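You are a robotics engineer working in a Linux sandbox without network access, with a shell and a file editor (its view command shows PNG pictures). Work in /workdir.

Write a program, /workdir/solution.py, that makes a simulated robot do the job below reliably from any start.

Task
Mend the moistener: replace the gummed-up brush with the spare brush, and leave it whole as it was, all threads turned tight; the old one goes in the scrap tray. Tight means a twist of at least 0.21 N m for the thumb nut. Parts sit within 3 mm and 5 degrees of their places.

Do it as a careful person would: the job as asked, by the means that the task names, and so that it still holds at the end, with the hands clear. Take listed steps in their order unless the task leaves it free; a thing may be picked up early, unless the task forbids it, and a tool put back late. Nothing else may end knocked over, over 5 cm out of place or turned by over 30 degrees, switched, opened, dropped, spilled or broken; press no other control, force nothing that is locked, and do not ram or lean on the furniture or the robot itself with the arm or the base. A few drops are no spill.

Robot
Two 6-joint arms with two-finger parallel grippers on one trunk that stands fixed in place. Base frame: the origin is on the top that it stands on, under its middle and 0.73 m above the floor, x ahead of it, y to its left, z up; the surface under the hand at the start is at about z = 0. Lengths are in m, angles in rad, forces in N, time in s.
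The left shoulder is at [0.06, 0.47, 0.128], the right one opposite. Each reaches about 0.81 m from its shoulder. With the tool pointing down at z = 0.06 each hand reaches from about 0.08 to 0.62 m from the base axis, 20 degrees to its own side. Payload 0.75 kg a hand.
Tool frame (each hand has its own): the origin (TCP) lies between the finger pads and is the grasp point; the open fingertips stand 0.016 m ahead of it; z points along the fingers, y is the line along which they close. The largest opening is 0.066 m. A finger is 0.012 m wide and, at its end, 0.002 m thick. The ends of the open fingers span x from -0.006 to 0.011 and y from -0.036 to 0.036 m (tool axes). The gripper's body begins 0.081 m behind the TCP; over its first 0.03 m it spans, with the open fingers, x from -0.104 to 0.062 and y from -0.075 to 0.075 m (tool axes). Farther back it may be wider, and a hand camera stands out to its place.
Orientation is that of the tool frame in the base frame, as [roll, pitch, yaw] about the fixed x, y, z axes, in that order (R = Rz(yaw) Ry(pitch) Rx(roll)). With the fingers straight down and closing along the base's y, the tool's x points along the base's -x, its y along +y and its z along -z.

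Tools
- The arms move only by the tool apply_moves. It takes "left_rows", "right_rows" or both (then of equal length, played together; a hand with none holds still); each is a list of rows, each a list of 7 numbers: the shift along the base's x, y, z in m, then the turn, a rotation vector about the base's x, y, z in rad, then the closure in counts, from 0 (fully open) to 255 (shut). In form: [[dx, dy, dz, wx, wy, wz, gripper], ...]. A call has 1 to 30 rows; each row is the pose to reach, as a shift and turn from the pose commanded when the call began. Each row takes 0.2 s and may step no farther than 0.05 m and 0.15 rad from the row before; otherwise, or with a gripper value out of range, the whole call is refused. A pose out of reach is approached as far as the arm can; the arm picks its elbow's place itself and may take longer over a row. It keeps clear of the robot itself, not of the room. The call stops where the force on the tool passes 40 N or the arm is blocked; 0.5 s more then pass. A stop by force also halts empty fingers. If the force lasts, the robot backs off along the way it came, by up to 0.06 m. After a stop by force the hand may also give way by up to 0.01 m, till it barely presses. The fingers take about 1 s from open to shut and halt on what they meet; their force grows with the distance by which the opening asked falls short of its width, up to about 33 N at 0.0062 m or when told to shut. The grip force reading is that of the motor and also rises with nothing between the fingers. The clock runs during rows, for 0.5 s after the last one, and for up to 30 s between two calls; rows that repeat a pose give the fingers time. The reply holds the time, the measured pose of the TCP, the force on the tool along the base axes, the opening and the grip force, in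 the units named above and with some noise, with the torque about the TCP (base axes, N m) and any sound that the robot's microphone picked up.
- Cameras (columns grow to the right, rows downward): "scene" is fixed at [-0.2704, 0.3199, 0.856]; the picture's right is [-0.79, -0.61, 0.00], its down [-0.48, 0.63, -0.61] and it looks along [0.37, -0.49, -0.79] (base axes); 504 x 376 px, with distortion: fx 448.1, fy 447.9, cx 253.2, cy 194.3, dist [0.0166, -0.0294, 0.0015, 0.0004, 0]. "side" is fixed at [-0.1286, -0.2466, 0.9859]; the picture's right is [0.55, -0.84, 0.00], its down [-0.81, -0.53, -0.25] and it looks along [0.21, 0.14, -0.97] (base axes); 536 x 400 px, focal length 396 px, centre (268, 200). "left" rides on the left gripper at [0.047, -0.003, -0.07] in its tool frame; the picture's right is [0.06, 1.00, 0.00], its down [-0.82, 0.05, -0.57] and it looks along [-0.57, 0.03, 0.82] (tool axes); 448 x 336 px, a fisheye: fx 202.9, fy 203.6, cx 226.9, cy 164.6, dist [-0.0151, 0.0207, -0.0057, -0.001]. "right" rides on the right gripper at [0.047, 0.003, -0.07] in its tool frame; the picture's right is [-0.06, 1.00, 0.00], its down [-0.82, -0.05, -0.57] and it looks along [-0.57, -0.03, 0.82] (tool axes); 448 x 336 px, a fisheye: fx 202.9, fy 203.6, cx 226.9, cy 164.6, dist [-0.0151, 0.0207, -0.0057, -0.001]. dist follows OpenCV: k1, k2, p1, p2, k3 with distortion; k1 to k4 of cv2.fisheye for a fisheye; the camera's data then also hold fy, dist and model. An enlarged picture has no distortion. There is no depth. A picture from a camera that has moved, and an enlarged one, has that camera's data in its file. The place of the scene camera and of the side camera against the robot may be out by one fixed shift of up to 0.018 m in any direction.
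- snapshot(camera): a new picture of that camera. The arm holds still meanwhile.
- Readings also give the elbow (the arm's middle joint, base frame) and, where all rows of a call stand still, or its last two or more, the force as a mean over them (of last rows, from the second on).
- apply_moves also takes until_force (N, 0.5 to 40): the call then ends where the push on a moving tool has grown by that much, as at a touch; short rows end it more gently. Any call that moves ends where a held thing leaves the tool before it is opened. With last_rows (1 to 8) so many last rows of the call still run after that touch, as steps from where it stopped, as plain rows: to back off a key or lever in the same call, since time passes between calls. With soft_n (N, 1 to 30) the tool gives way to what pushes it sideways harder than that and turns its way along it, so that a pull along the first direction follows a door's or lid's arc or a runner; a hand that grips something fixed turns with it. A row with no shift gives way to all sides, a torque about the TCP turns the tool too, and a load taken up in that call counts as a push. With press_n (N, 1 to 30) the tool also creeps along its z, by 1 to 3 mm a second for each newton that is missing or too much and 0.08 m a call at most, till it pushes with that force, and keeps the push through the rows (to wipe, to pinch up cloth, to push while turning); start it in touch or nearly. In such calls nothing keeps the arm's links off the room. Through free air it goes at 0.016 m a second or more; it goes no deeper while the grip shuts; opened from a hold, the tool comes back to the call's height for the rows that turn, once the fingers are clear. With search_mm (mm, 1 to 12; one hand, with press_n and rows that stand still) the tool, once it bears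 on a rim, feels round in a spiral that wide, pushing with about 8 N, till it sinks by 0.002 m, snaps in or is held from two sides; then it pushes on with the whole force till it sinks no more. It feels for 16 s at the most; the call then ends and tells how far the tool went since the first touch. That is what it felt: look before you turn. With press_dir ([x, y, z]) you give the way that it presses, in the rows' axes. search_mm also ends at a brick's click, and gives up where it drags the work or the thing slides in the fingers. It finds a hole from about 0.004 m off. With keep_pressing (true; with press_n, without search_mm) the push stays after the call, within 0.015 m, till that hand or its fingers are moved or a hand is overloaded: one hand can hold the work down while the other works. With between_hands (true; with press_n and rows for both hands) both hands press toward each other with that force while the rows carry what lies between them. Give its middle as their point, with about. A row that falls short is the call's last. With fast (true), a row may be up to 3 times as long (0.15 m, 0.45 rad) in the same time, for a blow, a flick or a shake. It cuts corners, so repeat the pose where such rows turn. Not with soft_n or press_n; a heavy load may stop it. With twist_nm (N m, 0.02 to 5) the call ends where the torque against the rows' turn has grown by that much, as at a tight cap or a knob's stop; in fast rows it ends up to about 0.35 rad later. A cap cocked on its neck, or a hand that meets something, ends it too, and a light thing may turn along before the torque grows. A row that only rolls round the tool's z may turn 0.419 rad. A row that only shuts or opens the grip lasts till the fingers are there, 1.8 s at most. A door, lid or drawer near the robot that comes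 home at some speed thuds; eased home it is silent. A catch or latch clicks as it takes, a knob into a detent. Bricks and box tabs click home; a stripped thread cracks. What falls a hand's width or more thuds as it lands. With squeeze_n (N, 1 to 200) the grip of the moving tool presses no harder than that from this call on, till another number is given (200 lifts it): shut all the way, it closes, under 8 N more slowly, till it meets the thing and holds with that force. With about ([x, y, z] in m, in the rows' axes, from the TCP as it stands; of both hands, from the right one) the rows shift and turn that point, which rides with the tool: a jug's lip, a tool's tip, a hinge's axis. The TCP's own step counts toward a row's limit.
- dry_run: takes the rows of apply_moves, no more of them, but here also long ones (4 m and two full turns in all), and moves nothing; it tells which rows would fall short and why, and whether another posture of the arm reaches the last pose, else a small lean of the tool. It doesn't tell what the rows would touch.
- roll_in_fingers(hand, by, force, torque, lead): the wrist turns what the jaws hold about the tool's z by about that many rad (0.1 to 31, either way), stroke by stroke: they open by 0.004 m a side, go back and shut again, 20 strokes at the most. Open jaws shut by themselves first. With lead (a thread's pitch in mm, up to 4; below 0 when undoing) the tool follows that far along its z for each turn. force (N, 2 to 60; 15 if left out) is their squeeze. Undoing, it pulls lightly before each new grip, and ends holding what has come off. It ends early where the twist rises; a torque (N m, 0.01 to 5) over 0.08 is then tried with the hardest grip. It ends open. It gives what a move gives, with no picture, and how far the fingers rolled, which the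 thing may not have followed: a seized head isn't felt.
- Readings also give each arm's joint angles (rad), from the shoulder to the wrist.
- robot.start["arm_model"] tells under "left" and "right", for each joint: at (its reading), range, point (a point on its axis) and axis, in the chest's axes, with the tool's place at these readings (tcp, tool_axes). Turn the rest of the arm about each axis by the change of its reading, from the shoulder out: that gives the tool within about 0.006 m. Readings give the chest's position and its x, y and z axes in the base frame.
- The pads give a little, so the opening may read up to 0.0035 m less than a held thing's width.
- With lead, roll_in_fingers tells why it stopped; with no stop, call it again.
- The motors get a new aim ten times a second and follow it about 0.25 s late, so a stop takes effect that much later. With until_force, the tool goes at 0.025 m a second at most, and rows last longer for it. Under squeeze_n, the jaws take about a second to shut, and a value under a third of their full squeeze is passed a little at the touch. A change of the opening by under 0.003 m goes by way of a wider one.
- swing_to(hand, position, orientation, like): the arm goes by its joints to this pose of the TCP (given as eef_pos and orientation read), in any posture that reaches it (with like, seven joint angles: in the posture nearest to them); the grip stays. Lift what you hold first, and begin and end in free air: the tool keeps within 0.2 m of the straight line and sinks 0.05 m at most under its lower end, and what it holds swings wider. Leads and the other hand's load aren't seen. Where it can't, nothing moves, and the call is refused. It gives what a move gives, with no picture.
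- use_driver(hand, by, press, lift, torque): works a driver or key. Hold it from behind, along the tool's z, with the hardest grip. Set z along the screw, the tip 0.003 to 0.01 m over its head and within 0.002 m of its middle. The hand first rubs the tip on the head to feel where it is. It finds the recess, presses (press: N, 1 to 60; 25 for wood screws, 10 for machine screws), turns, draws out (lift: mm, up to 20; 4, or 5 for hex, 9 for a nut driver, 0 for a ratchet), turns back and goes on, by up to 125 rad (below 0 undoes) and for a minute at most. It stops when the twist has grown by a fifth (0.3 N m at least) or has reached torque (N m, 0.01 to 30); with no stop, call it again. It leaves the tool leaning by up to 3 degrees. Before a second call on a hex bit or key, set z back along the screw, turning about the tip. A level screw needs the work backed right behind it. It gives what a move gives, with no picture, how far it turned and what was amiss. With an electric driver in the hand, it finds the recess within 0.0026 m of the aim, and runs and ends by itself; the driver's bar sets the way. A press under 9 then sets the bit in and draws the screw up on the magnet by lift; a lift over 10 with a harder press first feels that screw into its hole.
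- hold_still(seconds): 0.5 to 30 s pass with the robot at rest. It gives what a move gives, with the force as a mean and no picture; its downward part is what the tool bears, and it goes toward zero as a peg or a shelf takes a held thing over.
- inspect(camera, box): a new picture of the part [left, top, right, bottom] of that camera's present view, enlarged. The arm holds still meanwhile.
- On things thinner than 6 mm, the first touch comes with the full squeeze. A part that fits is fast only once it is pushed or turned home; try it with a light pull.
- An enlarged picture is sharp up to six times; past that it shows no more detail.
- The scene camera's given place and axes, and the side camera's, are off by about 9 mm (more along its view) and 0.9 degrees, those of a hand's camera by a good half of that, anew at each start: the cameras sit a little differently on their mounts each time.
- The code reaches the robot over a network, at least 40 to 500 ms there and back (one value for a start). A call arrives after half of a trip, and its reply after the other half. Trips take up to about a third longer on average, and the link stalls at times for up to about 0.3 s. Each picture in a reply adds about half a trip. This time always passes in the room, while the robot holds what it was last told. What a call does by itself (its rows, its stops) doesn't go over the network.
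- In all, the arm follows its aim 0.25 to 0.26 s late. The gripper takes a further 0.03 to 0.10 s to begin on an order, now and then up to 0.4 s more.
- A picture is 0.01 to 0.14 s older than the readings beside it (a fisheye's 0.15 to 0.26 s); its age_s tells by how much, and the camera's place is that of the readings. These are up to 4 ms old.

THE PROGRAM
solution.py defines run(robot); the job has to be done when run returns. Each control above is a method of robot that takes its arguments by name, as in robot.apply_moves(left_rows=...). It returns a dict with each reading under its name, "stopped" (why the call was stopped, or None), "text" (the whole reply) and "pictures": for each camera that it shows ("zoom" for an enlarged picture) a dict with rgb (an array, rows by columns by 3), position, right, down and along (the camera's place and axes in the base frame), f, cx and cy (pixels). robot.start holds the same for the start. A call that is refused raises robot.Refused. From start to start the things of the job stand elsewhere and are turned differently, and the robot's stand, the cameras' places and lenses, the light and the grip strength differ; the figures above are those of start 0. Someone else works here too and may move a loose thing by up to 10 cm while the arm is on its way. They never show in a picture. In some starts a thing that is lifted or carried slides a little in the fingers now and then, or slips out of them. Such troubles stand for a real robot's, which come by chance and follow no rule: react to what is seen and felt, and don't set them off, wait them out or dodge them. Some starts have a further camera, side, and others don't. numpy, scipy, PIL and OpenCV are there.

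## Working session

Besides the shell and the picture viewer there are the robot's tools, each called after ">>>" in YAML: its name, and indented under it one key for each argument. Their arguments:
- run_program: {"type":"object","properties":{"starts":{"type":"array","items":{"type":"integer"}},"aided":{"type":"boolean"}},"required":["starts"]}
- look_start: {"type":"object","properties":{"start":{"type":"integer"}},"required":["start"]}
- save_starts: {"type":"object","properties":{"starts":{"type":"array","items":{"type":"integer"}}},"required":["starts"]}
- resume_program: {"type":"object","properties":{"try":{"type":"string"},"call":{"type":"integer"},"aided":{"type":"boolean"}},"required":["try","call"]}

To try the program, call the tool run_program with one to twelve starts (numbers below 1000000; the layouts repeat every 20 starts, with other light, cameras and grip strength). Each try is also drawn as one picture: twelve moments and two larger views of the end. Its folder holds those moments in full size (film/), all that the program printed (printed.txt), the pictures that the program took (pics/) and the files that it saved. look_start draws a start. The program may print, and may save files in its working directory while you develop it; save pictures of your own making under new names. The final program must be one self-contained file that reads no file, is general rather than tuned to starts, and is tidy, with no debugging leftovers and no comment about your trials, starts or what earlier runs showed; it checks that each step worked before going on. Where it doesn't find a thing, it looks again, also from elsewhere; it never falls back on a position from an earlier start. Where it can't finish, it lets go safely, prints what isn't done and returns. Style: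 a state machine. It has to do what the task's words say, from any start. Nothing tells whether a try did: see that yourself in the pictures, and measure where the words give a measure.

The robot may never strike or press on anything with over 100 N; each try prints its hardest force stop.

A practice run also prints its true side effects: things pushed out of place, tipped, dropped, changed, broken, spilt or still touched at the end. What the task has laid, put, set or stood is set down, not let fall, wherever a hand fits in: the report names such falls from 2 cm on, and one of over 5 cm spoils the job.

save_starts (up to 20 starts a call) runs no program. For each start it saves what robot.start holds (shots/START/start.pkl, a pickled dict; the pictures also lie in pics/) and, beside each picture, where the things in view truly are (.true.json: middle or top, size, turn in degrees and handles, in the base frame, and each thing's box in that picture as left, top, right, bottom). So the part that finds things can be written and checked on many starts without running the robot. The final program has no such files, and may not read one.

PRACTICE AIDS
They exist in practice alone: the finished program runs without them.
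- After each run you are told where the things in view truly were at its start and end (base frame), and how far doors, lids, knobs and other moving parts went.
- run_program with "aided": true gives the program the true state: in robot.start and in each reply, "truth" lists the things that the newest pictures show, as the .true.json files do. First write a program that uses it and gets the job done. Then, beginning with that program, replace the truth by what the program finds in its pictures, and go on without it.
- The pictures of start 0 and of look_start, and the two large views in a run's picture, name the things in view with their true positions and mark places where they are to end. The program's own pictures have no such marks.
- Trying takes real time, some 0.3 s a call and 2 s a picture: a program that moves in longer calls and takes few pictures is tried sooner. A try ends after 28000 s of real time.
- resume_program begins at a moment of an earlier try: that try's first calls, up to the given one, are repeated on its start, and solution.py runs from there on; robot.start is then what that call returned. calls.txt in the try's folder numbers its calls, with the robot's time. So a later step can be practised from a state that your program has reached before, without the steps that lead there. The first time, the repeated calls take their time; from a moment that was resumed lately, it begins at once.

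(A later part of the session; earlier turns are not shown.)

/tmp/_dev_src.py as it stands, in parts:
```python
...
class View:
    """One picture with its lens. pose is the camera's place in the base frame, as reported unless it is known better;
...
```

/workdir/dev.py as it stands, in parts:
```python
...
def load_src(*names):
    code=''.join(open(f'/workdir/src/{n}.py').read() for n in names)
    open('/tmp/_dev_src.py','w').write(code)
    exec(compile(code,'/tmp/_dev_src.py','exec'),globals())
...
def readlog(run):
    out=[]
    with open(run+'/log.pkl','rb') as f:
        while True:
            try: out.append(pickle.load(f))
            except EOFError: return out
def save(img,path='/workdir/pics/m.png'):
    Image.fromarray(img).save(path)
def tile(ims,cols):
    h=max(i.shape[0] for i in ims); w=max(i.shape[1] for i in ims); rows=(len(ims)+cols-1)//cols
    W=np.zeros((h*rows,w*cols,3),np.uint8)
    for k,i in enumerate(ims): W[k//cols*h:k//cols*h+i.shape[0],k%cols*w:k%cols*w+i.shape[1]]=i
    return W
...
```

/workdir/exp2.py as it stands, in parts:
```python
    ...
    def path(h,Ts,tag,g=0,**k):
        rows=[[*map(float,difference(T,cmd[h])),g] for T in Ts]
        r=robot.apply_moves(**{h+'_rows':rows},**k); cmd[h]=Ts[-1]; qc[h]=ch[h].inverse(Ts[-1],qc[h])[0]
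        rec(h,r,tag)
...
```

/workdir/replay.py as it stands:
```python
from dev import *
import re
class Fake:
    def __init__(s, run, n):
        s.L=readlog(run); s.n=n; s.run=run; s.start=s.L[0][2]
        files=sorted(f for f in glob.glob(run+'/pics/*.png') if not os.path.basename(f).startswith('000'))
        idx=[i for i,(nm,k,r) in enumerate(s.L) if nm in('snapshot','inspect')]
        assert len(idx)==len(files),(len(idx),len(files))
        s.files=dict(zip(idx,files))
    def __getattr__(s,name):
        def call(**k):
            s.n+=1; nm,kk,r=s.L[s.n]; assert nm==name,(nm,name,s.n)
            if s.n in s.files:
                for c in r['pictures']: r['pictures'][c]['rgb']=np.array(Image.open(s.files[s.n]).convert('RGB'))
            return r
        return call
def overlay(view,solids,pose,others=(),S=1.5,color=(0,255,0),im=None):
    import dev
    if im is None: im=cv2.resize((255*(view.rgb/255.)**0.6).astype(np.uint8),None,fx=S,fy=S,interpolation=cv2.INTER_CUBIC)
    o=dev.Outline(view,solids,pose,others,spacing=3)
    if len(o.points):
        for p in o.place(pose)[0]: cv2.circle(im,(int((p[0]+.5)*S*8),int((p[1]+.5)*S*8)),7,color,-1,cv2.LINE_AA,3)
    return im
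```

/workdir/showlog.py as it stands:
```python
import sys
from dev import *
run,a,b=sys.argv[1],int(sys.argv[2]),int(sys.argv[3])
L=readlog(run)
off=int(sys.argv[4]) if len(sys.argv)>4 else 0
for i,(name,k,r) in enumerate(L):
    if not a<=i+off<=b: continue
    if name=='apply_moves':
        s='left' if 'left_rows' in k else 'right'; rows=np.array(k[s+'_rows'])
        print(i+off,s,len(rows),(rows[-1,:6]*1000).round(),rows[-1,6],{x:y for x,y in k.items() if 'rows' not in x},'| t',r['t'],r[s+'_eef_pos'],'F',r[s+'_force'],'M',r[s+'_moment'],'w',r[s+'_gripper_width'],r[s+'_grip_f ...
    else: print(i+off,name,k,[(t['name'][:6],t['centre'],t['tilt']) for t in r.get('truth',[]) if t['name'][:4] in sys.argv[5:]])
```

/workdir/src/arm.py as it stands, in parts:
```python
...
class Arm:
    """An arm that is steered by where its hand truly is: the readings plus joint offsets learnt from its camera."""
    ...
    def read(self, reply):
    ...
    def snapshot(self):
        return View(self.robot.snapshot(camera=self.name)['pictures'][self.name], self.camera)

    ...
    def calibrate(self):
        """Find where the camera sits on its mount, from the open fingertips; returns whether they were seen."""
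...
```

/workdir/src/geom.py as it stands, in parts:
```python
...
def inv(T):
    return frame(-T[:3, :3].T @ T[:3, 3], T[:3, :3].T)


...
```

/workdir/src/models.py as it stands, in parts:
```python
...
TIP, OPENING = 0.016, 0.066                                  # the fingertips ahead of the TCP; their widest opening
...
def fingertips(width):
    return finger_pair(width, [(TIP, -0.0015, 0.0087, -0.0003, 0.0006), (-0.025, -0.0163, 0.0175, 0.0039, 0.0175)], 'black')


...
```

>>> run_program:
  starts: [0,4,15]
  aided: true

```text
start 0: the program ran to its end; ended at 580 s after 503 calls; force stops 0; side effects: none; picture: runs/016_start0/film.png
truly, at the start (base frame, m): clean brush middle [0.158, -0.05, 0.044], turned -90.0 degrees; spare brush middle [0.062, -0.277, 0.042], turned -77.0 degrees; clean brush middle [0.222, -0.05, 0.044], turned -90.0 degrees; keeper plate middle [0.19, -0.05, 0.056], turned -90.0 degrees; thumb nut middle [0.19, -0.126, 0.055], turned -90.0 degrees; gummed-up brush middle [0.19, -0.05, 0.044], turned -90.0 degrees; wet scrap top [0.18, 0.19, 0.004], turned -90.0 degrees; leaflet middle [0.461, -0.028, 0.133], turned -70.0 degrees; scrap tray middle [0.18, 0.19, 0.02], turned -90.0 degrees; brush stand middle [0.062, -0.277, 0.01], turned -77.0 degrees; torch middle [0.55, -0.6, 0.022], turned -78.0 degrees
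truly, at the end (base frame, m): clean brush middle [0.158, -0.05, 0.044], turned -90.0 degrees; spare brush middle [0.19, -0.051, 0.044], turned -90.0 degrees; clean brush middle [0.222, -0.05, 0.044], turned -90.0 degrees; keeper plate middle [0.19, -0.05, 0.056], turned -90.0 degrees; thumb nut middle [0.19, -0.126, 0.055], turned -85.0 degrees; gummed-up brush middle [0.18, 0.19, 0.04], turned -90.0 degrees; wet scrap top [0.18, 0.19, 0.004], turned -90.0 degrees; scrap tray middle [0.18, 0.19, 0.02], turned -90.0 degrees; brush stand middle [0.062, -0.277, 0.01], turned -77.0 degrees; leaflet middle [0.461, -0.028, 0.133], turned -70.0 degrees
Setback in park: the fingers missed the keeper plate.
The moistener is mended.
calls 503 real 672 {('park', 'keeper plate'): 2}

start 4: the program ran to its end; ended at 655 s after 576 calls; force stops 0; side effects: none; picture: runs/016_start4/film.png
truly, at the start (base frame, m): clean brush middle [0.258, -0.1, 0.044], turned -90.0 degrees; spare brush middle [0.192, -0.26, 0.042], turned -59.0 degrees; clean brush middle [0.322, -0.1, 0.044], turned -90.0 degrees; keeper plate middle [0.29, -0.1, 0.056], turned -90.0 degrees; thumb nut middle [0.29, -0.176, 0.055], turned -90.0 degrees; gummed-up brush middle [0.29, -0.1, 0.044], turned -90.0 degrees; wet scrap top [0.28, 0.14, 0.004], turned -90.0 degrees; scrap tray middle [0.28, 0.14, 0.02], turned -90.0 degrees; brush stand middle [0.192, -0.26, 0.01], turned -59.0 degrees; leaflet middle [0.615, 0.005, 0.133], turned -81.0 degrees
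truly, at the end (base frame, m): clean brush middle [0.258, -0.1, 0.044], turned -90.0 degrees; spare brush middle [0.29, -0.1, 0.044], turned -90.0 degrees; clean brush middle [0.322, -0.1, 0.044], turned -90.0 degrees; keeper plate middle [0.29, -0.1, 0.056], turned -90.0 degrees; thumb nut middle [0.29, -0.176, 0.055], turned -80.0 degrees; gummed-up brush middle [0.281, 0.137, 0.04], turned -91.0 degrees; wet scrap top [0.28, 0.14, 0.004], turned -90.0 degrees; brush stand middle [0.191, -0.26, 0.01], turned -59.0 degrees; scrap tray middle [0.28, 0.14, 0.02], turned -90.0 degrees
Setback in park: the fingers missed the keeper plate.
Setback in park: the keeper plate does not come free.
The moistener is mended.
calls 576 real 756 {('park', 'keeper plate'): 3}

start 15: the program ran to its end; ended at 185 s after 148 calls; force stops 0; side effects: none; picture: runs/016_start15/film.png
truly, at the start (base frame, m): clean brush middle [0.208, 0.05, 0.044], turned -90.0 degrees; spare brush middle [0.105, -0.088, 0.042], turned -111.0 degrees; clean brush middle [0.272, 0.05, 0.044], turned -90.0 degrees; keeper plate middle [0.24, 0.05, 0.056], turned -90.0 degrees; thumb nut middle [0.24, -0.026, 0.055], turned -90.0 degrees; gummed-up brush middle [0.24, 0.05, 0.044], turned -90.0 degrees; wet scrap top [0.23, 0.29, 0.004], turned -90.0 degrees; leaflet middle [0.421, 0.104, 0.133], turned -86.0 degrees; scrap tray middle [0.23, 0.29, 0.02], turned -90.0 degrees; brush stand middle [0.105, -0.088, 0.01], turned -111.0 degrees
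truly, at the end (base frame, m): clean brush middle [0.208, 0.05, 0.044], turned -90.0 degrees; spare brush middle [0.105, -0.088, 0.042], turned -111.0 degrees; clean brush middle [0.272, 0.05, 0.044], turned -90.0 degrees; keeper plate middle [0.24, 0.05, 0.056], turned -90.0 degrees; thumb nut middle [0.24, -0.026, 0.055], turned -90.0 degrees; gummed-up brush middle [0.24, 0.05, 0.044], turned -90.0 degrees; wet scrap top [0.23, 0.29, 0.004], turned -90.0 degrees; scrap tray middle [0.23, 0.29, 0.02], turned -90.0 degrees; leaflet middle [0.421, 0.104, 0.133], turned -86.0 degrees; brush stand middle [0.105, -0.088, 0.01], turned -111.0 degrees
Setback in survey: the left camera does not show the fingertips.
Setback in survey: the left camera does not show the fingertips.
Setback in survey: the left camera does not show the fingertips.
Setback in survey: the left camera does not show the fingertips.
Setback in survey: the left camera does not show the fingertips.
Setback in survey: the left camera does not show the fingertips.
Setback in survey: the left camera does not show the fingertips.
Setback in survey: the left camera does not show the fingertips.
Setback in survey: the left camera does not show the fingertips.
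Not done: the gummed-up brush is not in the scrap tray; the spare brush is not in the moistener; the thumb nut is not tight.
calls 148 real 229 {('survey', ''): 9}
```

```bash
cd /workdir && cut -c1-170 runs/016_start0/trace.txt | grep -v " feel " | head -120
```

```text
0 == survey real 0 cpu 0
5 calibrate left 0.697 [-1.7  0.4  1.3  0.4 -0.3  1. ]
9 calibrate right 0.609 [ 0.6 -0.2  4.5  0.1  0.2 -2.1]
11 == search_moistener real 15 cpu 1
12 candidate moistener 0.746 [ 0.181 -0.053  0.029] -0.0042 0.0106
17 confirm moistener 0.852 [ 0.172 -0.043  0.029] 0.0192 0.072 [(np.float64(1.05), np.float64(0.07)), (np.float64(0.17), np.float64(0.13)), (np.float64(0.11), np.float64(
17 == sweep real 30 cpu 5
21 saw moistener 0.829 [1.  1.4 0.2] [-0.9  4.3 -1.1]
35 saw moistener 0.903 [-10.4  -4.7   2.3] [-50.1 110.2 -33.4]
43 == search_tray real 74 cpu 9
45 candidate scrap tray 0.779 [ 0.183  0.183 -0.001] 3.11 0.0745
49 confirm scrap tray 0.845 [0.177 0.185 0.021] -0.00616 0.00846 [(1.23, np.float64(0.01)), (1.14, np.float64(0.07)), (1.13, np.float64(0.07))]
49      truth [0.18, 0.19, 0.02] -90 0
49 == search_stand real 93 cpu 14
51 candidate brush stand 0.11 [ 0.581 -0.152 -0.194] 0.326 0.00789
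51 candidate brush stand 0.065 [ 0.118 -0.394 -0.158] 0.22 0.0902
51 candidate brush stand 0.0525 [ 0.603 -0.145 -0.191] 0.969 0.0512
51 candidate brush stand 0.0473 [ 0.605 -0.146 -0.195] 0.95 0.0974
52 candidate brush stand 0.398 [ 0.058 -0.281  0.034] 0.233 0.0115
57 confirm brush stand 0.632 [ 0.056 -0.28   0.013] -2.92 0.0304 [(np.float64(0.95), np.float64(0.03)), (np.float64(0.94), np.float64(0.03)), (np.float64(0.94), np.float6
57      truth [0.062, -0.277, 0.01] -77 0
57 == undo_nut_nut real 116 cpu 23
62 saw moistener 0.833 [1.1 0.5 0.8] [ 1.9  3.9 -2.4]
66 saw moistener 0.78 [0.065 0.272 0.016] [-2.6  3.9  0.6]
69 stroke 5.23 0.0265 43 
75 stroke 5.23 0.0269 44.1 
81 stroke 5.22 0.0261 45.1 
86 stroke 5.23 0.0263 46.2 
92 stroke 5.24 0.0268 47.2 
97 stroke 5.22 0.0264 48.2 
103 stroke 5.23 0.0262 49.3 
108 stroke 5.22 0.0266 50 
114 saw thumb nut 0.775 [-0.6 -0.2  1.4] [ 0.1 -1.3 -0.4]
114 == park_nut real 223 cpu 25
119 saw thumb nut 0.781 [-0.067 -0.041  0.065] [ 0.5 -3.3 -0.8]
126 set down -1.34
128 == park_plate real 243 cpu 26
128 chose keeper plate right 0 0.594 [ 0.3  -0.28  0.  ] -0.0042 0
134 saw moistener 0.871 [-2.5 -0.8 -0.5] [-6.4 -8.8  1.1]
137 saw moistener 0.846 [-0.121  0.453 -0.08 ] [ 0.6 -0.2 -1.7]
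151 == park_plate real 270 cpu 31
151 chose keeper plate right 0 0.595 [ 0.3  -0.28  0.  ] -0.0042 0
156 saw moistener 0.849 [-0.032 -0.724 -0.207] [-0.9 -1.2  0.8]
159 saw moistener 0.822 [0.143 0.417 0.053] [ 5.6 -1.9 -1.3]
171 took keeper plate 0.0113 [-0.6 -0.4 -6.6] [0.1 1.8 6.7]
178 saw keeper plate 0.765 [-1.4 -0.3  0.5] [-24.2  10.   -3.7]
182 saw keeper plate 0.836 [-0.04  -0.192  0.018] [-9.2  1.6 -2.6]
189 set down 0.504
191 == scrap_gummed-up real 316 cpu 37
191 chose gummed-up brush left 0 0.0349 [0.177 0.185 0.005] 3.14 0.00846
198 saw moistener 0.747 [-0.355 -0.024  0.725] [ 8.   7.7 -7. ]
201 saw moistener 0.697 [-0.31  -0.21  -0.144] [-8.3 -2.5 -0.1]
212 took gummed-up brush 0.0119 [-0.2  0.3 -3.5] [-2.2  0.9 -0. ]
218 saw gummed-up brush 0.725 [-1.6 -0.   0.7] [ 1.9 -0.2  3.1]
222 saw scrap tray 0.854 [-0.643  0.216 -0.999] [-4.2 -3.3  2.3]
225 saw gummed-up brush 0.746 [-0.102  0.056 -0.05 ] [-2.1 -7.   1.2]
231 set down 1.01
233 == seat_spare real 361 cpu 39
233 chose spare brush right 4 0.331 [ 0.182 -0.051  0.008] -0.0042 0
239 saw moistener 0.772 [ 0.249 -0.135  0.055] [-1.8  5.5  0.8]
244 saw brush stand 0.901 [-0.1  1.  -1.5] [ 7.3 21.6 -0.8]
247 saw brush stand 0.701 [ 1.   0.4 -2.4] [-2.9 -8.4  1.5]
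258 took spare brush 0.012 [-0.386  0.309 -0.065] [-0.  -2.6 -0.2]
264 saw spare brush 0.728 [-0.322 -0.448 -0.471] [-1.8 -7.3 -5.7]
267 saw moistener 0.728 [-0.251 -0.246  0.11 ] [ 1.9 -0.9  0.9]
269 saw spare brush 0.748 [-0.346  0.019  0.625] [-6.8 -3.2  0.9]
285 saw moistener 0.816 [ 0.557  0.603 -0.186] [ 2.9 -2.9 -0.4]
287 saw spare brush 0.763 [0.202 0.017 0.296] [-5.6 -5.  -0.1]
301 saw spare brush 0.728 [ 0.036 -0.049  0.055] [-3.2 -6.7 -1.3]
301 inserted [ 0.   1.  -3.  10.4  4.5  2.2]
305 saw moistener 0.738 [-0.213 -0.124  0.448] [-5.8  5.5 -2.7]
307 saw spare brush 0.821 [ 0.112  0.066 -0.907] [-4.   2.3  9.4]
307 == seat_plate real 425 cpu 43
307 chose keeper plate right 4 0.174 [ 0.182 -0.051  0.038] -0.0042 0
313 saw moistener 0.809 [-1.4  0.2 -0.1] [-5.4 -2.6  1.3]
317 saw keeper plate 0.834 [-1.8  2.6  0.5] [-3.3  6.4 -6.2]
320 saw keeper plate 0.814 [ 0.259 -0.306 -0.298] [-0.2 -2.9  0.3]
330 took keeper plate 0.0114 [-0.726  0.221  0.544] [-1.9 -1.1  1.1]
335 saw keeper plate 0.821 [ 0.41  -0.322 -0.205] [-9.   3.1  0.9]
339 saw moistener 0.879 [-0.4 -1.2 -1.2] [ 0.4 -3.7  0.4]
341 saw keeper plate 0.751 [ 0.106  0.373 -0.125] [ 9.1  0.9 -0.6]
350 saw moistener 0.809 [1.  1.5 0. ] [-1.8 -2.7 -0.5]
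352 saw keeper plate 0.75 [-0.076 -0.095  0.455] [ 2.8  0.7 -1. ]
363 saw keeper plate 0.769 [ 0.026  0.044 -0.18 ] [-6.8 -5.  -2.4]
363 inserted [ 0.5  0.5  1.   4.6  3.  -1. ]
367 saw moistener 0.722 [-0.6 -0.3  2.2] [-0.1  5.5 -1.1]
369 saw keeper plate 0.827 [ 0.3  0.5 -1.1] [-1.   1.8 -0.1]
369 == seat_nut real 486 cpu 48
369 chose thumb nut right 0 0.00844 [ 0.182 -0.127  0.05 ] 1.3 0
375 saw moistener 0.809 [2.3 1.1 0.1] [ 5.1  3.5 -0.2]
379 saw thumb nut 0.718 [-1.4  0.4 -1.3] [ 3.2 10.7 70.4]
382 saw thumb nut 0.703 [-0.041 -0.108  0.025] [ 3.9  1.6 23. ]
393 took thumb nut 0.0268 [-0.948 -0.675 -0.161] [ 1.5 -6.   4.1]
398 saw thumb nut 0.783 [-0.23  -0.19  -0.423] [-0.175 -0.483  0.198]
403 saw moistener 0.792 [-0.158 -0.219 -0.576] [12.6 -4.4  0.4]
405 saw thumb nut 0.808 [ 0.035 -0.033 -0.035] [-0.9 -3.1  0.6]
416 saw moistener 0.813 [0.332 0.324 0.388] [-3.1 -0.8  1.2]
418 saw thumb nut 0.799 [ 0.021  0.005 -0.057] [-1.  -1.5  0.6]
432 saw thumb nut 0.751 [-0.252  0.041  0.218] [-0.444 -0.636  0.355]
432 inserted [ 0.7  1.8 -2.5 11.3 -2.8  1.1]
436 saw moistener 0.812 [ 0.137 -0.001 -0.222] [ 0.1  3.4 -2.3]
438 saw thumb nut 0.751 [ 0.4  0.7 -2.5] [ 9.   2.9 -2.2]
438 == tighten_nut real 553 cpu 54
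443 saw moistener 0.755 [-1.  -0.3 -0.1] [-8.7 -5.3 -0.5]
447 saw moistener 0.609 [ 0.234 -0.092  0.068] [ 7.2 -2.6 -1.8]
450 stroke -5.23 0.027 46.4 
455 stroke -5.24 0.0272 45.4 
460 stroke -5.23 0.0271 44.4 
465 stroke -5.23 0.0272 43.3 
471 stroke -5.22 0.027 42.3 
477 stroke -5.23 0.0271 42 
485 stroke -5.23 0.027 42 
490 stroke -1.82 0.0273 42 stopped in row 7 (right hand): the torque grew by the amount asked; the commanded pose is now the measured one
497 twist stopped in row 11 (right hand): the torque grew by the amount asked; the commanded pose is now the measured one [0.0, 0.1, -0.25] 0.0263
501 saw thumb nut 0.7 [ 0.9  1.1 -1. ] [-0.144  0.83  -0.049]
501 == finish real 669 cpu 57
```

```bash
cd /workdir && head -8 runs/016_start15/trace.txt; grep calibrate runs/016_start4/trace.txt; awk '/== park_plate/{f=1} /== scrap/{f=0} f' runs/016_start4/trace.txt | cut -c1-150 | head -70
```

```text
0 == survey real 0 cpu 0
4 calibrate left 0.389 [ 1.8 -3.5 -5.7  0.1  0.2  0.4]
11 calibrate left 0.403 [ 2.1 -4.  -4.2  0.1  0.1  0.1]
15 calibrate left 0.326 [-9.4 -6.3 -0.1  0.3 -0.1  0.6]
19 calibrate left 0.339 [-10.2  -6.9   1.9   0.4  -0.1   0.4]
19 == survey real 30 cpu 1
23 calibrate left 0.399 [ 1.8 -3.6 -5.5  0.1  0.2  0.5]
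27 calibrate left 0.412 [ 1.6 -3.5 -5.7  0.1  0.1 -0.1]
5 calibrate left 0.702 [  1.7   0.5 -10.1   0.1  -0.1   3. ]
9 calibrate right 0.553 [-0.5 -5.7 -0.7  0.6 -0.1  1.1]
127 == park_plate real 245 cpu 25
127 chose keeper plate right 0 0.522 [ 0.16 -0.09  0.  ] 0.00575 0
133 saw moistener 0.789 [1.7 0.3 1.6] [-11.4  -9.8   1.8]
136 saw moistener 0.713 [ 0.202 -0.498  0.411] [ 1.5  2.7 -4.5]
139 feel 34.8 31.2 [1.4 1.  0. ] [3.3 6.6 2.8] 
140 feel 30.9 27.2 [1.3 1.1 0. ] [1.7 1.  4.8] 
141 feel 23.4 23.2 [0.34  0.138 0.   ] [0.9 0.5 4.1] 
142 feel 18.7 19.2 [-0.571  0.748  0.   ] [0.8 2.  5. ] 
143 feel 13.2 14.7 [-1.1 -0.1  0. ] [-3.5 -5.5  1.3] 
144 feel 11 9.18 [-1.   1.1  0. ] [-0.1  2.6  4.2] 
145 feel 8.17 5.18 [-0.2  2.3  0. ] [1.7 5.4 7.8] 
146 feel 4.71 1.18 [-0.7  3.2  0. ] [1.8 7.6 9.6] 
147 feel 4.7 0 [-1.1  2.9  0. ] [-0.3  2.7  6.5] 
148 feel 4.58 -4 [-1.8  2.5  0. ] [ 3.2 12.2 12.9] 
151 == park_plate real 267 cpu 26
151 chose keeper plate right 0 0.522 [ 0.16 -0.09  0.  ] 0.00575 0
156 saw moistener 0.737 [-0.498  0.058 -0.115] [-4.4  1.7  1.1]
159 saw moistener 0.705 [ 0.466 -0.305  0.334] [7.2 9.5 0. ]
161 feel 30.8 30 [-0.038  0.366  0.   ] [2.6 4.6 3.7] 
162 feel 25.1 26 [ 0.096 -0.332  0.   ] [0.4 0.7 3.3] 
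163 feel 21.8 21.1 [-0.339 -0.033  0.   ] [0.7 1.4 4.3] 
164 feel 17.5 17.1 [-0.325 -0.435  0.   ] [1.4 2.2 3.6] 
165 feel 12.5 13.1 [ 0.126 -0.286  0.   ] [-3.1 -4.4  3.8] 
166 feel 9.96 8.5 [0.7 1.2 0. ] [0.  0.8 5.6] 
167 feel 7.41 4.5 [1.8 2.5 0. ] [2.1 3.7 5. ] 
168 feel 5.32 0.504 [-0.2  2.8  0. ] [2.2 7.3 9.8] 
169 feel 3.94 0 [-0.8  3.   0. ] [ 3.3 10.7  9.9] 
170 feel 2.16 -3.94 [-1.2  3.5  0. ] [ 1.9  9.6 11.7] 
171 feel 0.473 -6.1 [-2.   3.6  0. ] [ 7.3 20.7 15.7] 
172 took keeper plate 0.0117 [-2.7  0.4 -5.6] [ 5.6 -1.5  3.4]
173 feel 10.9 6 [-0.119  0.291  0.   ] [  5.8  12.6 -12.9] 
176 == search_plate real 288 cpu 28
180 candidate keeper plate 0.735 [ 0.291 -0.11   0.054] 0.0042 0.0324
184 confirm keeper plate 0.781 [ 0.292 -0.109  0.054] -0.000564 0.00809 [(np.float64(1.09), np.float64(0.03)), (np.float64(1.0), np.float64(0.02)), (n
184      truth [0.29, -0.1, 0.056] -90 0
184 == park_plate real 310 cpu 39
184 chose keeper plate right 4 0.672 [ 0.45 -0.16  0.  ] 0.00575 0
189 saw moistener 0.719 [ 0.914 -0.378  0.637] [-18.   -0.6  -1.4]
192 saw moistener 0.661 [-0.701 -0.698  0.253] [  2.  -10.9  -0.9]
194 feel 31.7 29.7 [-0.756 -0.666  0.   ] [1.6 1.5 4.1] 
195 feel 26.5 25.7 [-1.2 -1.1  0. ] [-3.5 -8.1 -0.3] 
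196 feel 24 21.7 [-0.041  0.902  0.   ] [-1.1 -1.1  3.8] 
197 feel 20.9 17.7 [1.7 3.5 0. ] [0.  0.4 3.8] 
198 feel 14.1 13.7 [-0.052  0.406  0.   ] [0.9 2.3 4.5] 
199 feel 11.3 9.67 [0.252 0.48  0.   ] [0.4 2.6 4.6] 
200 feel 9.49 5.67 [0.059 0.981 0.   ] [0.  1.2 7. ] 
201 feel 5.42 1.67 [0.7 2.5 0. ] [2.1 4.9 8. ] 
202 feel 2.86 0 [0.3 3.  0. ] [ 2.   6.5 10.6] 
203 feel 0.696 -2.86 [-0.3  3.4  0. ] [ 1.4  6.7 12.3] 
204 took keeper plate 0.0115 [ 1.9 -0.2 -7.4] [10.3  6.7  2.8]
205 feel 11.1 6 [-0.344 -0.436  0.   ] [ 2.7  5.5 -8.1] 
206 feel 7.61 0 [-0.666 -0.387  0.   ] [  5.3   8.5 -11.7] 
207 feel 1.76 -6 [-2.  -0.8  0. ] [ 2.5  7.6 -8.8] 
208 feel 1.27 -7.76 [-2.5 -1.   0. ] [11.8 22.5 -4.3] 
209 feel -4.99 -9.02 [-2.4 -0.9  0. ] [ 4.3  9.7 -7.2] 
213 saw keeper plate 0.662 [-0.408  0.064 -0.464] [15.4 32.9 -3.3]
217 saw keeper plate 0.789 [ 0.072  0.432 -0.93 ] [  6.6 -13.9   1.1]
218 feel 37.1 39.6 [-0.195  0.372  0.   ] [13.1 12.4 -1.3] 
219 feel 34.4 33.1 [0.23  0.172 0.   ] [ 7.5  7.7 -0.1] 
220 feel 28.8 29.1 [-1.5  0.1  0. ] [2.3 1.1 2.9] 
221 feel 25 24.8 [-1.7  0.1  0. ] [-8.9 -7.3  2.5] 
222 feel 24.3 20.8 [0.1 1.3 0. ] [-3.5 -2.8  6.1] 
223 feel 23.8 16.8 [1.  2.3 0. ] [-0.8  1.4 11.8] 
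224 set down 3.78
```

```bash
cd /workdir && python3 showlog.py runs/016_start4 134 137 0 | cut -c1-220; python3 showlog.py runs/016_start0 195 212 0 | cut -c1-220; ls runs/016_start15/pics | head -12; cat > cal.py <<'E'
from dev import *
load_src('geom','vision','fit','models','find','world','arm','job')
from dev import *
import dev
from replay import overlay
def trace(*a): print(*a)
dev.trace=trace
def pictures(run):
    L=readlog(run)
    files=sorted((f for f in glob.glob(run+'/pics/*.png') if not os.path.basename(f).startswith('000')),key=lambda f:int(os.path.basename(f).split('_')[0]))
    idx=[i for i,(nm,k,r) in enumerate(L) if nm in('snapshot','inspect')]
    assert len(idx)==len(files),(len(idx),len(files))
    return L,dict(zip(idx,files))
class Fake:
    def __init__(s,run,n):
        s.L,s.files=pictures(run); s.n=n; s.start=s.L[0][2]
    def __getattr__(s,name):
        def call(**k):
            s.n+=1; nm,kk,r=s.L[s.n]; assert nm==name,(nm,name,s.n)
            for c in r['pictures']: r['pictures'][c]['rgb']=np.array(Image.open(s.files[s.n]).convert('RGB'))
            return r
        return call
if __name__=='__main__':
    ims=[]
    for run in sys.argv[1:]:
        R=Fake(run,0)
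        snaps=[i for i,(nm,k,r) in enumerate(R.L) if nm=='inspect'][:2]
        for i in snaps:
            name=R.L[i][1]['camera']; arm=Arm(R,name); arm.read(R.L[i-2][2]); R.n=i-2
            dev.GOOD_FIT=0; given=inv(arm.mount); arm.calibrate(); R.n=i-2
            w=arm.snapshot(); z=View(R.inspect()['pictures']['zoom'],arm.camera,w)
            ims.append(overlay(z,fingertips(OPENING),inv(arm.mount),S=1.4))
    save(tile(ims,2))
E
python3 cal.py runs/016_start15 runs/016_start4
```

```text
134 right 3 [ -0.  -0. -56. -50.  11.   5.] 141.0 {} | t 207.2 [0.2957, -0.0543, 0.1076] F [1.2, 1.5, 4.1] M [-0.2, 0.23, 0.0] w 0.0293 0.0  
135 snapshot {'camera': 'right'} []
136 inspect {'camera': 'right', 'box': [97, 38, 305, 185]} []
137 right 1 [ 1.  1. -6. -5.  0.  3.] 141.0 {} | t 208.5 [0.295, -0.0543, 0.0982] F [-5.3, -10.6, -0.2] M [0.06, 0.05, 0.0] w 0.0293 0.1  
195 left 3 [ -10.  -74.   -4.  -27.  -13. -188.] 0.0 {} | t 267.7 [0.1831, -0.0531, 0.1414] F [-5.6, 17.9, -5.5] M [-0.22, 0.01, 0.03] w 0.0657 0.1  
196 left 1 [0. 0. 0. 0. 0. 0.] 162.0 {} | t 268.9 [0.1836, -0.0545, 0.142] F [-5.4, 20.1, -5.3] M [-0.27, -0.11, 0.07] w 0.0242 0.1  
197 snapshot {'camera': 'left'} []
198 inspect {'camera': 'left', 'box': [144, 27, 334, 191]} []
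199 left 3 [  4.   0. -37.   6.  15.   5.] 162.0 {} | t 271.0 [0.1852, -0.0557, 0.1094] F [1.0, -4.0, 5.5] M [0.26, -0.01, -0.01] w 0.0242 0.0  
200 snapshot {'camera': 'left'} []
201 inspect {'camera': 'left', 'box': [122, 30, 354, 212]} []
202 left 1 [ -0.   1.  15. -43.  -9.  15.] 162.0 {} | t 272.3 [0.1852, -0.0544, 0.101] F [6.2, -21.0, 1.9] M [0.27, 0.01, -0.09] w 0.0242 0.1  
203 left 1 [-0.  0. -4. -2. -8.  0.] 162.0 {} | t 273.1 [0.1852, -0.054, 0.0978] F [6.0, -21.3, 1.8] M [0.27, 0.04, -0.08] w 0.0242 0.1  
204 left 1 [-1. -0. -5. -0. -1. -2.] 162.0 {} | t 273.9 [0.1852, -0.0529, 0.0919] F [5.4, -19.9, 1.4] M [0.25, 0.18, -0.03] w 0.0242 0.0  
205 left 1 [  0.   0. -24.  36.  10.  -2.] 162.0 {} | t 274.9 [0.1852, -0.0524, 0.0875] F [-4.0, 10.6, -1.4] M [-0.23, -0.04, 0.07] w 0.0242 0.1  
206 left 1 [  1.  -4.   4. -16.  -5.   2.] 162.0 {} | t 275.7 [0.1862, -0.0541, 0.0897] F [-4.6, 15.2, -2.4] M [0.06, 0.09, -0.03] w 0.0242 0.1  
207 left 1 [ -1.   5. -14.  26.   7.   3.] 162.0 {} | t 276.6 [0.1854, -0.0523, 0.0808] F [1.1, 1.6, 2.1] M [-0.04, 0.03, 0.01] w 0.0242 0.0  
208 left 1 [-0. -1. -5.  0.  3.  3.] 162.0 {} | t 277.4 [0.1851, -0.0527, 0.0744] F [-0.1, -0.2, 2.7] M [0.27, 0.04, -0.08] w 0.0242 0.1  
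209 left 1 [ 1. -1. -4. -7. -4. -1.] 162.0 {} | t 278.1 [0.1856, -0.0553, 0.0719] F [0.7, -2.2, 3.9] M [0.29, 0.02, -0.05] w 0.0242 0.1  
210 left 1 [  1.  -3.  12. -32. -10.  -6.] 162.0 {} | t 278.9 [0.1862, -0.0567, 0.07] F [3.4, -13.8, 2.8] M [0.26, 0.05, -0.03] w 0.0242 0.0  
211 left 1 [-1.  2.  3. -1.  0.  9.] 162.0 {} | t 279.9 [0.1853, -0.0535, 0.0642] F [4.9, -15.1, -0.5] M [0.1, -0.04, -0.01] w 0.0242 0.1  
212 left 1 [0. 0. 0. 0. 0. 0.] 255.0 {'squeeze_n': 200} | t 281.1 [0.1852, -0.0534, 0.0646] F [3.1, -10.1, -0.4] M [-0.17, -0.05, 0.02] w 0.0119 33.5  
000_left.json
000_left.png
000_right.json
000_right.png
000_scene.json
000_scene.png
000_side.json
000_side.png
003_left.json
003_left.png
004_zoom.json
004_zoom.png
calibrate left 0.38856185051949327 [ 1.7671 -3.4969 -5.7178  0.0885  0.1938  0.3804]Traceback (most recent call last):
  File "/workdir/cal.py", line 29, in <module>
    name=R.L[i][1]['camera']; arm=Arm(R,name); arm.read(R.L[i-2][2]); R.n=i-2
                                               ~~~~~~~~^^^^^^^^^^^^^
  File "/tmp/_dev_src.py", line 874, in read
    turn = Rotation.from_euler('xyz', reply[name + '_orientation']).as_matrix()
                                      ~~~~~^^^^^^^^^^^^^^^^^^^^^^^
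KeyError: 'left_orientation'
```

View /workdir/pics/m.png

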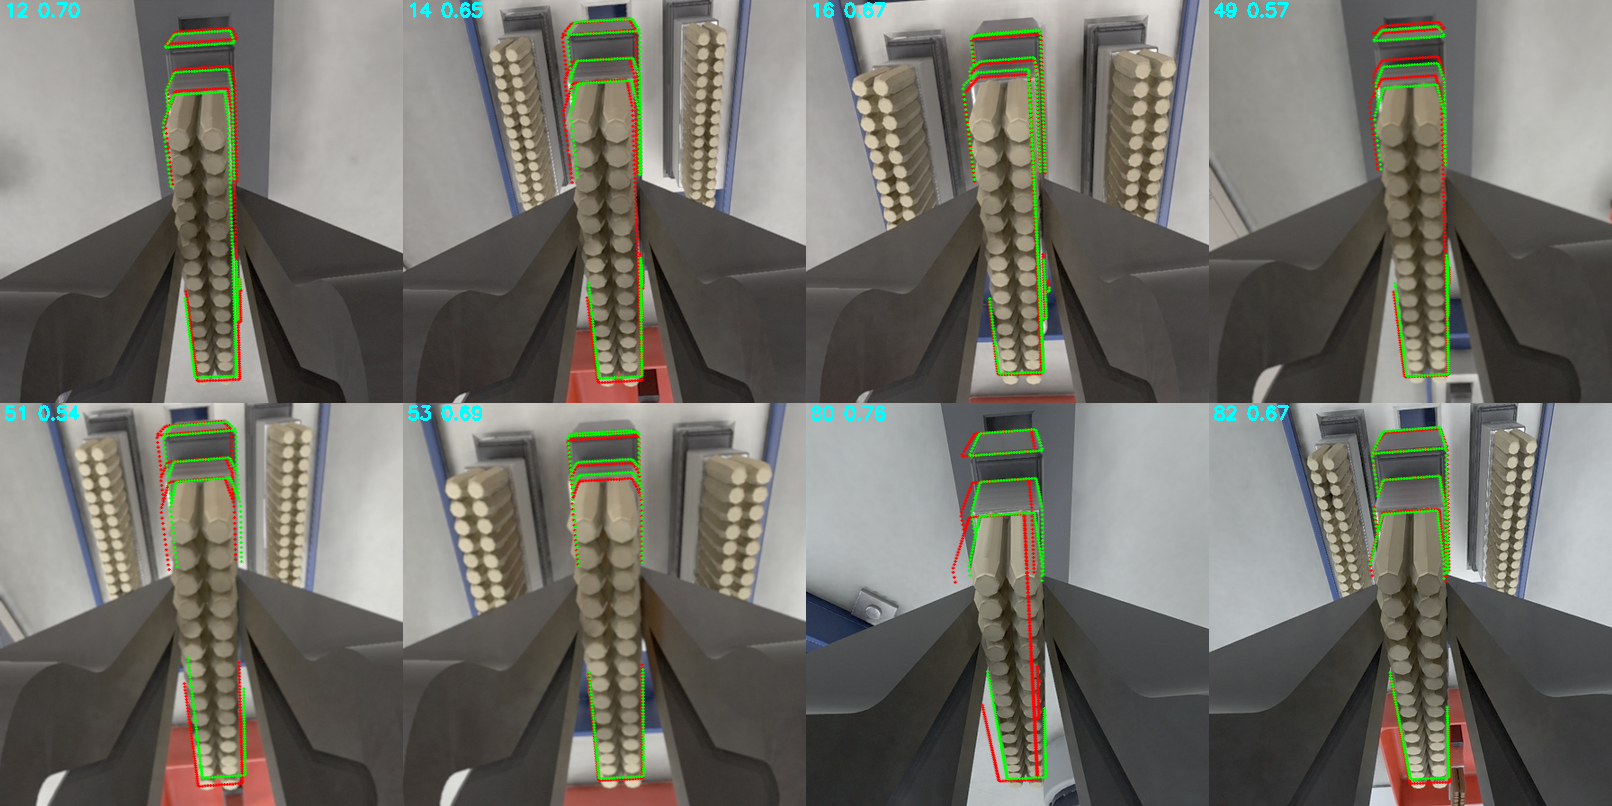

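```bash
cd /workdir && sed -i 's/arm.read(R.L\[i-2\]\[2\]); R.n=i-2/arm.read([r for _,_,r in R.L[:i] if name+"_orientation" in r][-1]); R.n=i-2/; s/\[:2\]$/[:3]/' cal.py && sed -i 's/save(tile(ims,2))/save(tile(ims,3))/; s/S=1.4/S=1.15/' cal.py && python3 cal.py runs/016_start15 runs/016_start4 2>&1 | tail -8
```

```text
calibrate left 0.38856185051949327 [ 1.7671 -3.4969 -5.7178  0.0885  0.1938  0.3804]
calibrate left 0.402539812870049 [ 2.1257 -3.9706 -4.1511  0.0912  0.1174  0.1293]
calibrate left 0.3256138001977488 [-9.4052 -6.3128 -0.1188  0.3028 -0.0656  0.5604]
calibrate left 0.7018738821304661 [  1.7292   0.5264 -10.14     0.1458  -0.107    2.9614]
calibrate right 0.5526964143509588 [-0.457  -5.7093 -0.7182  0.553  -0.122   1.0681]
calibrate right 0.6412296173622613 [-0.3757 -5.6337 -0.7914  0.2517 -0.1826  1.6634]
```

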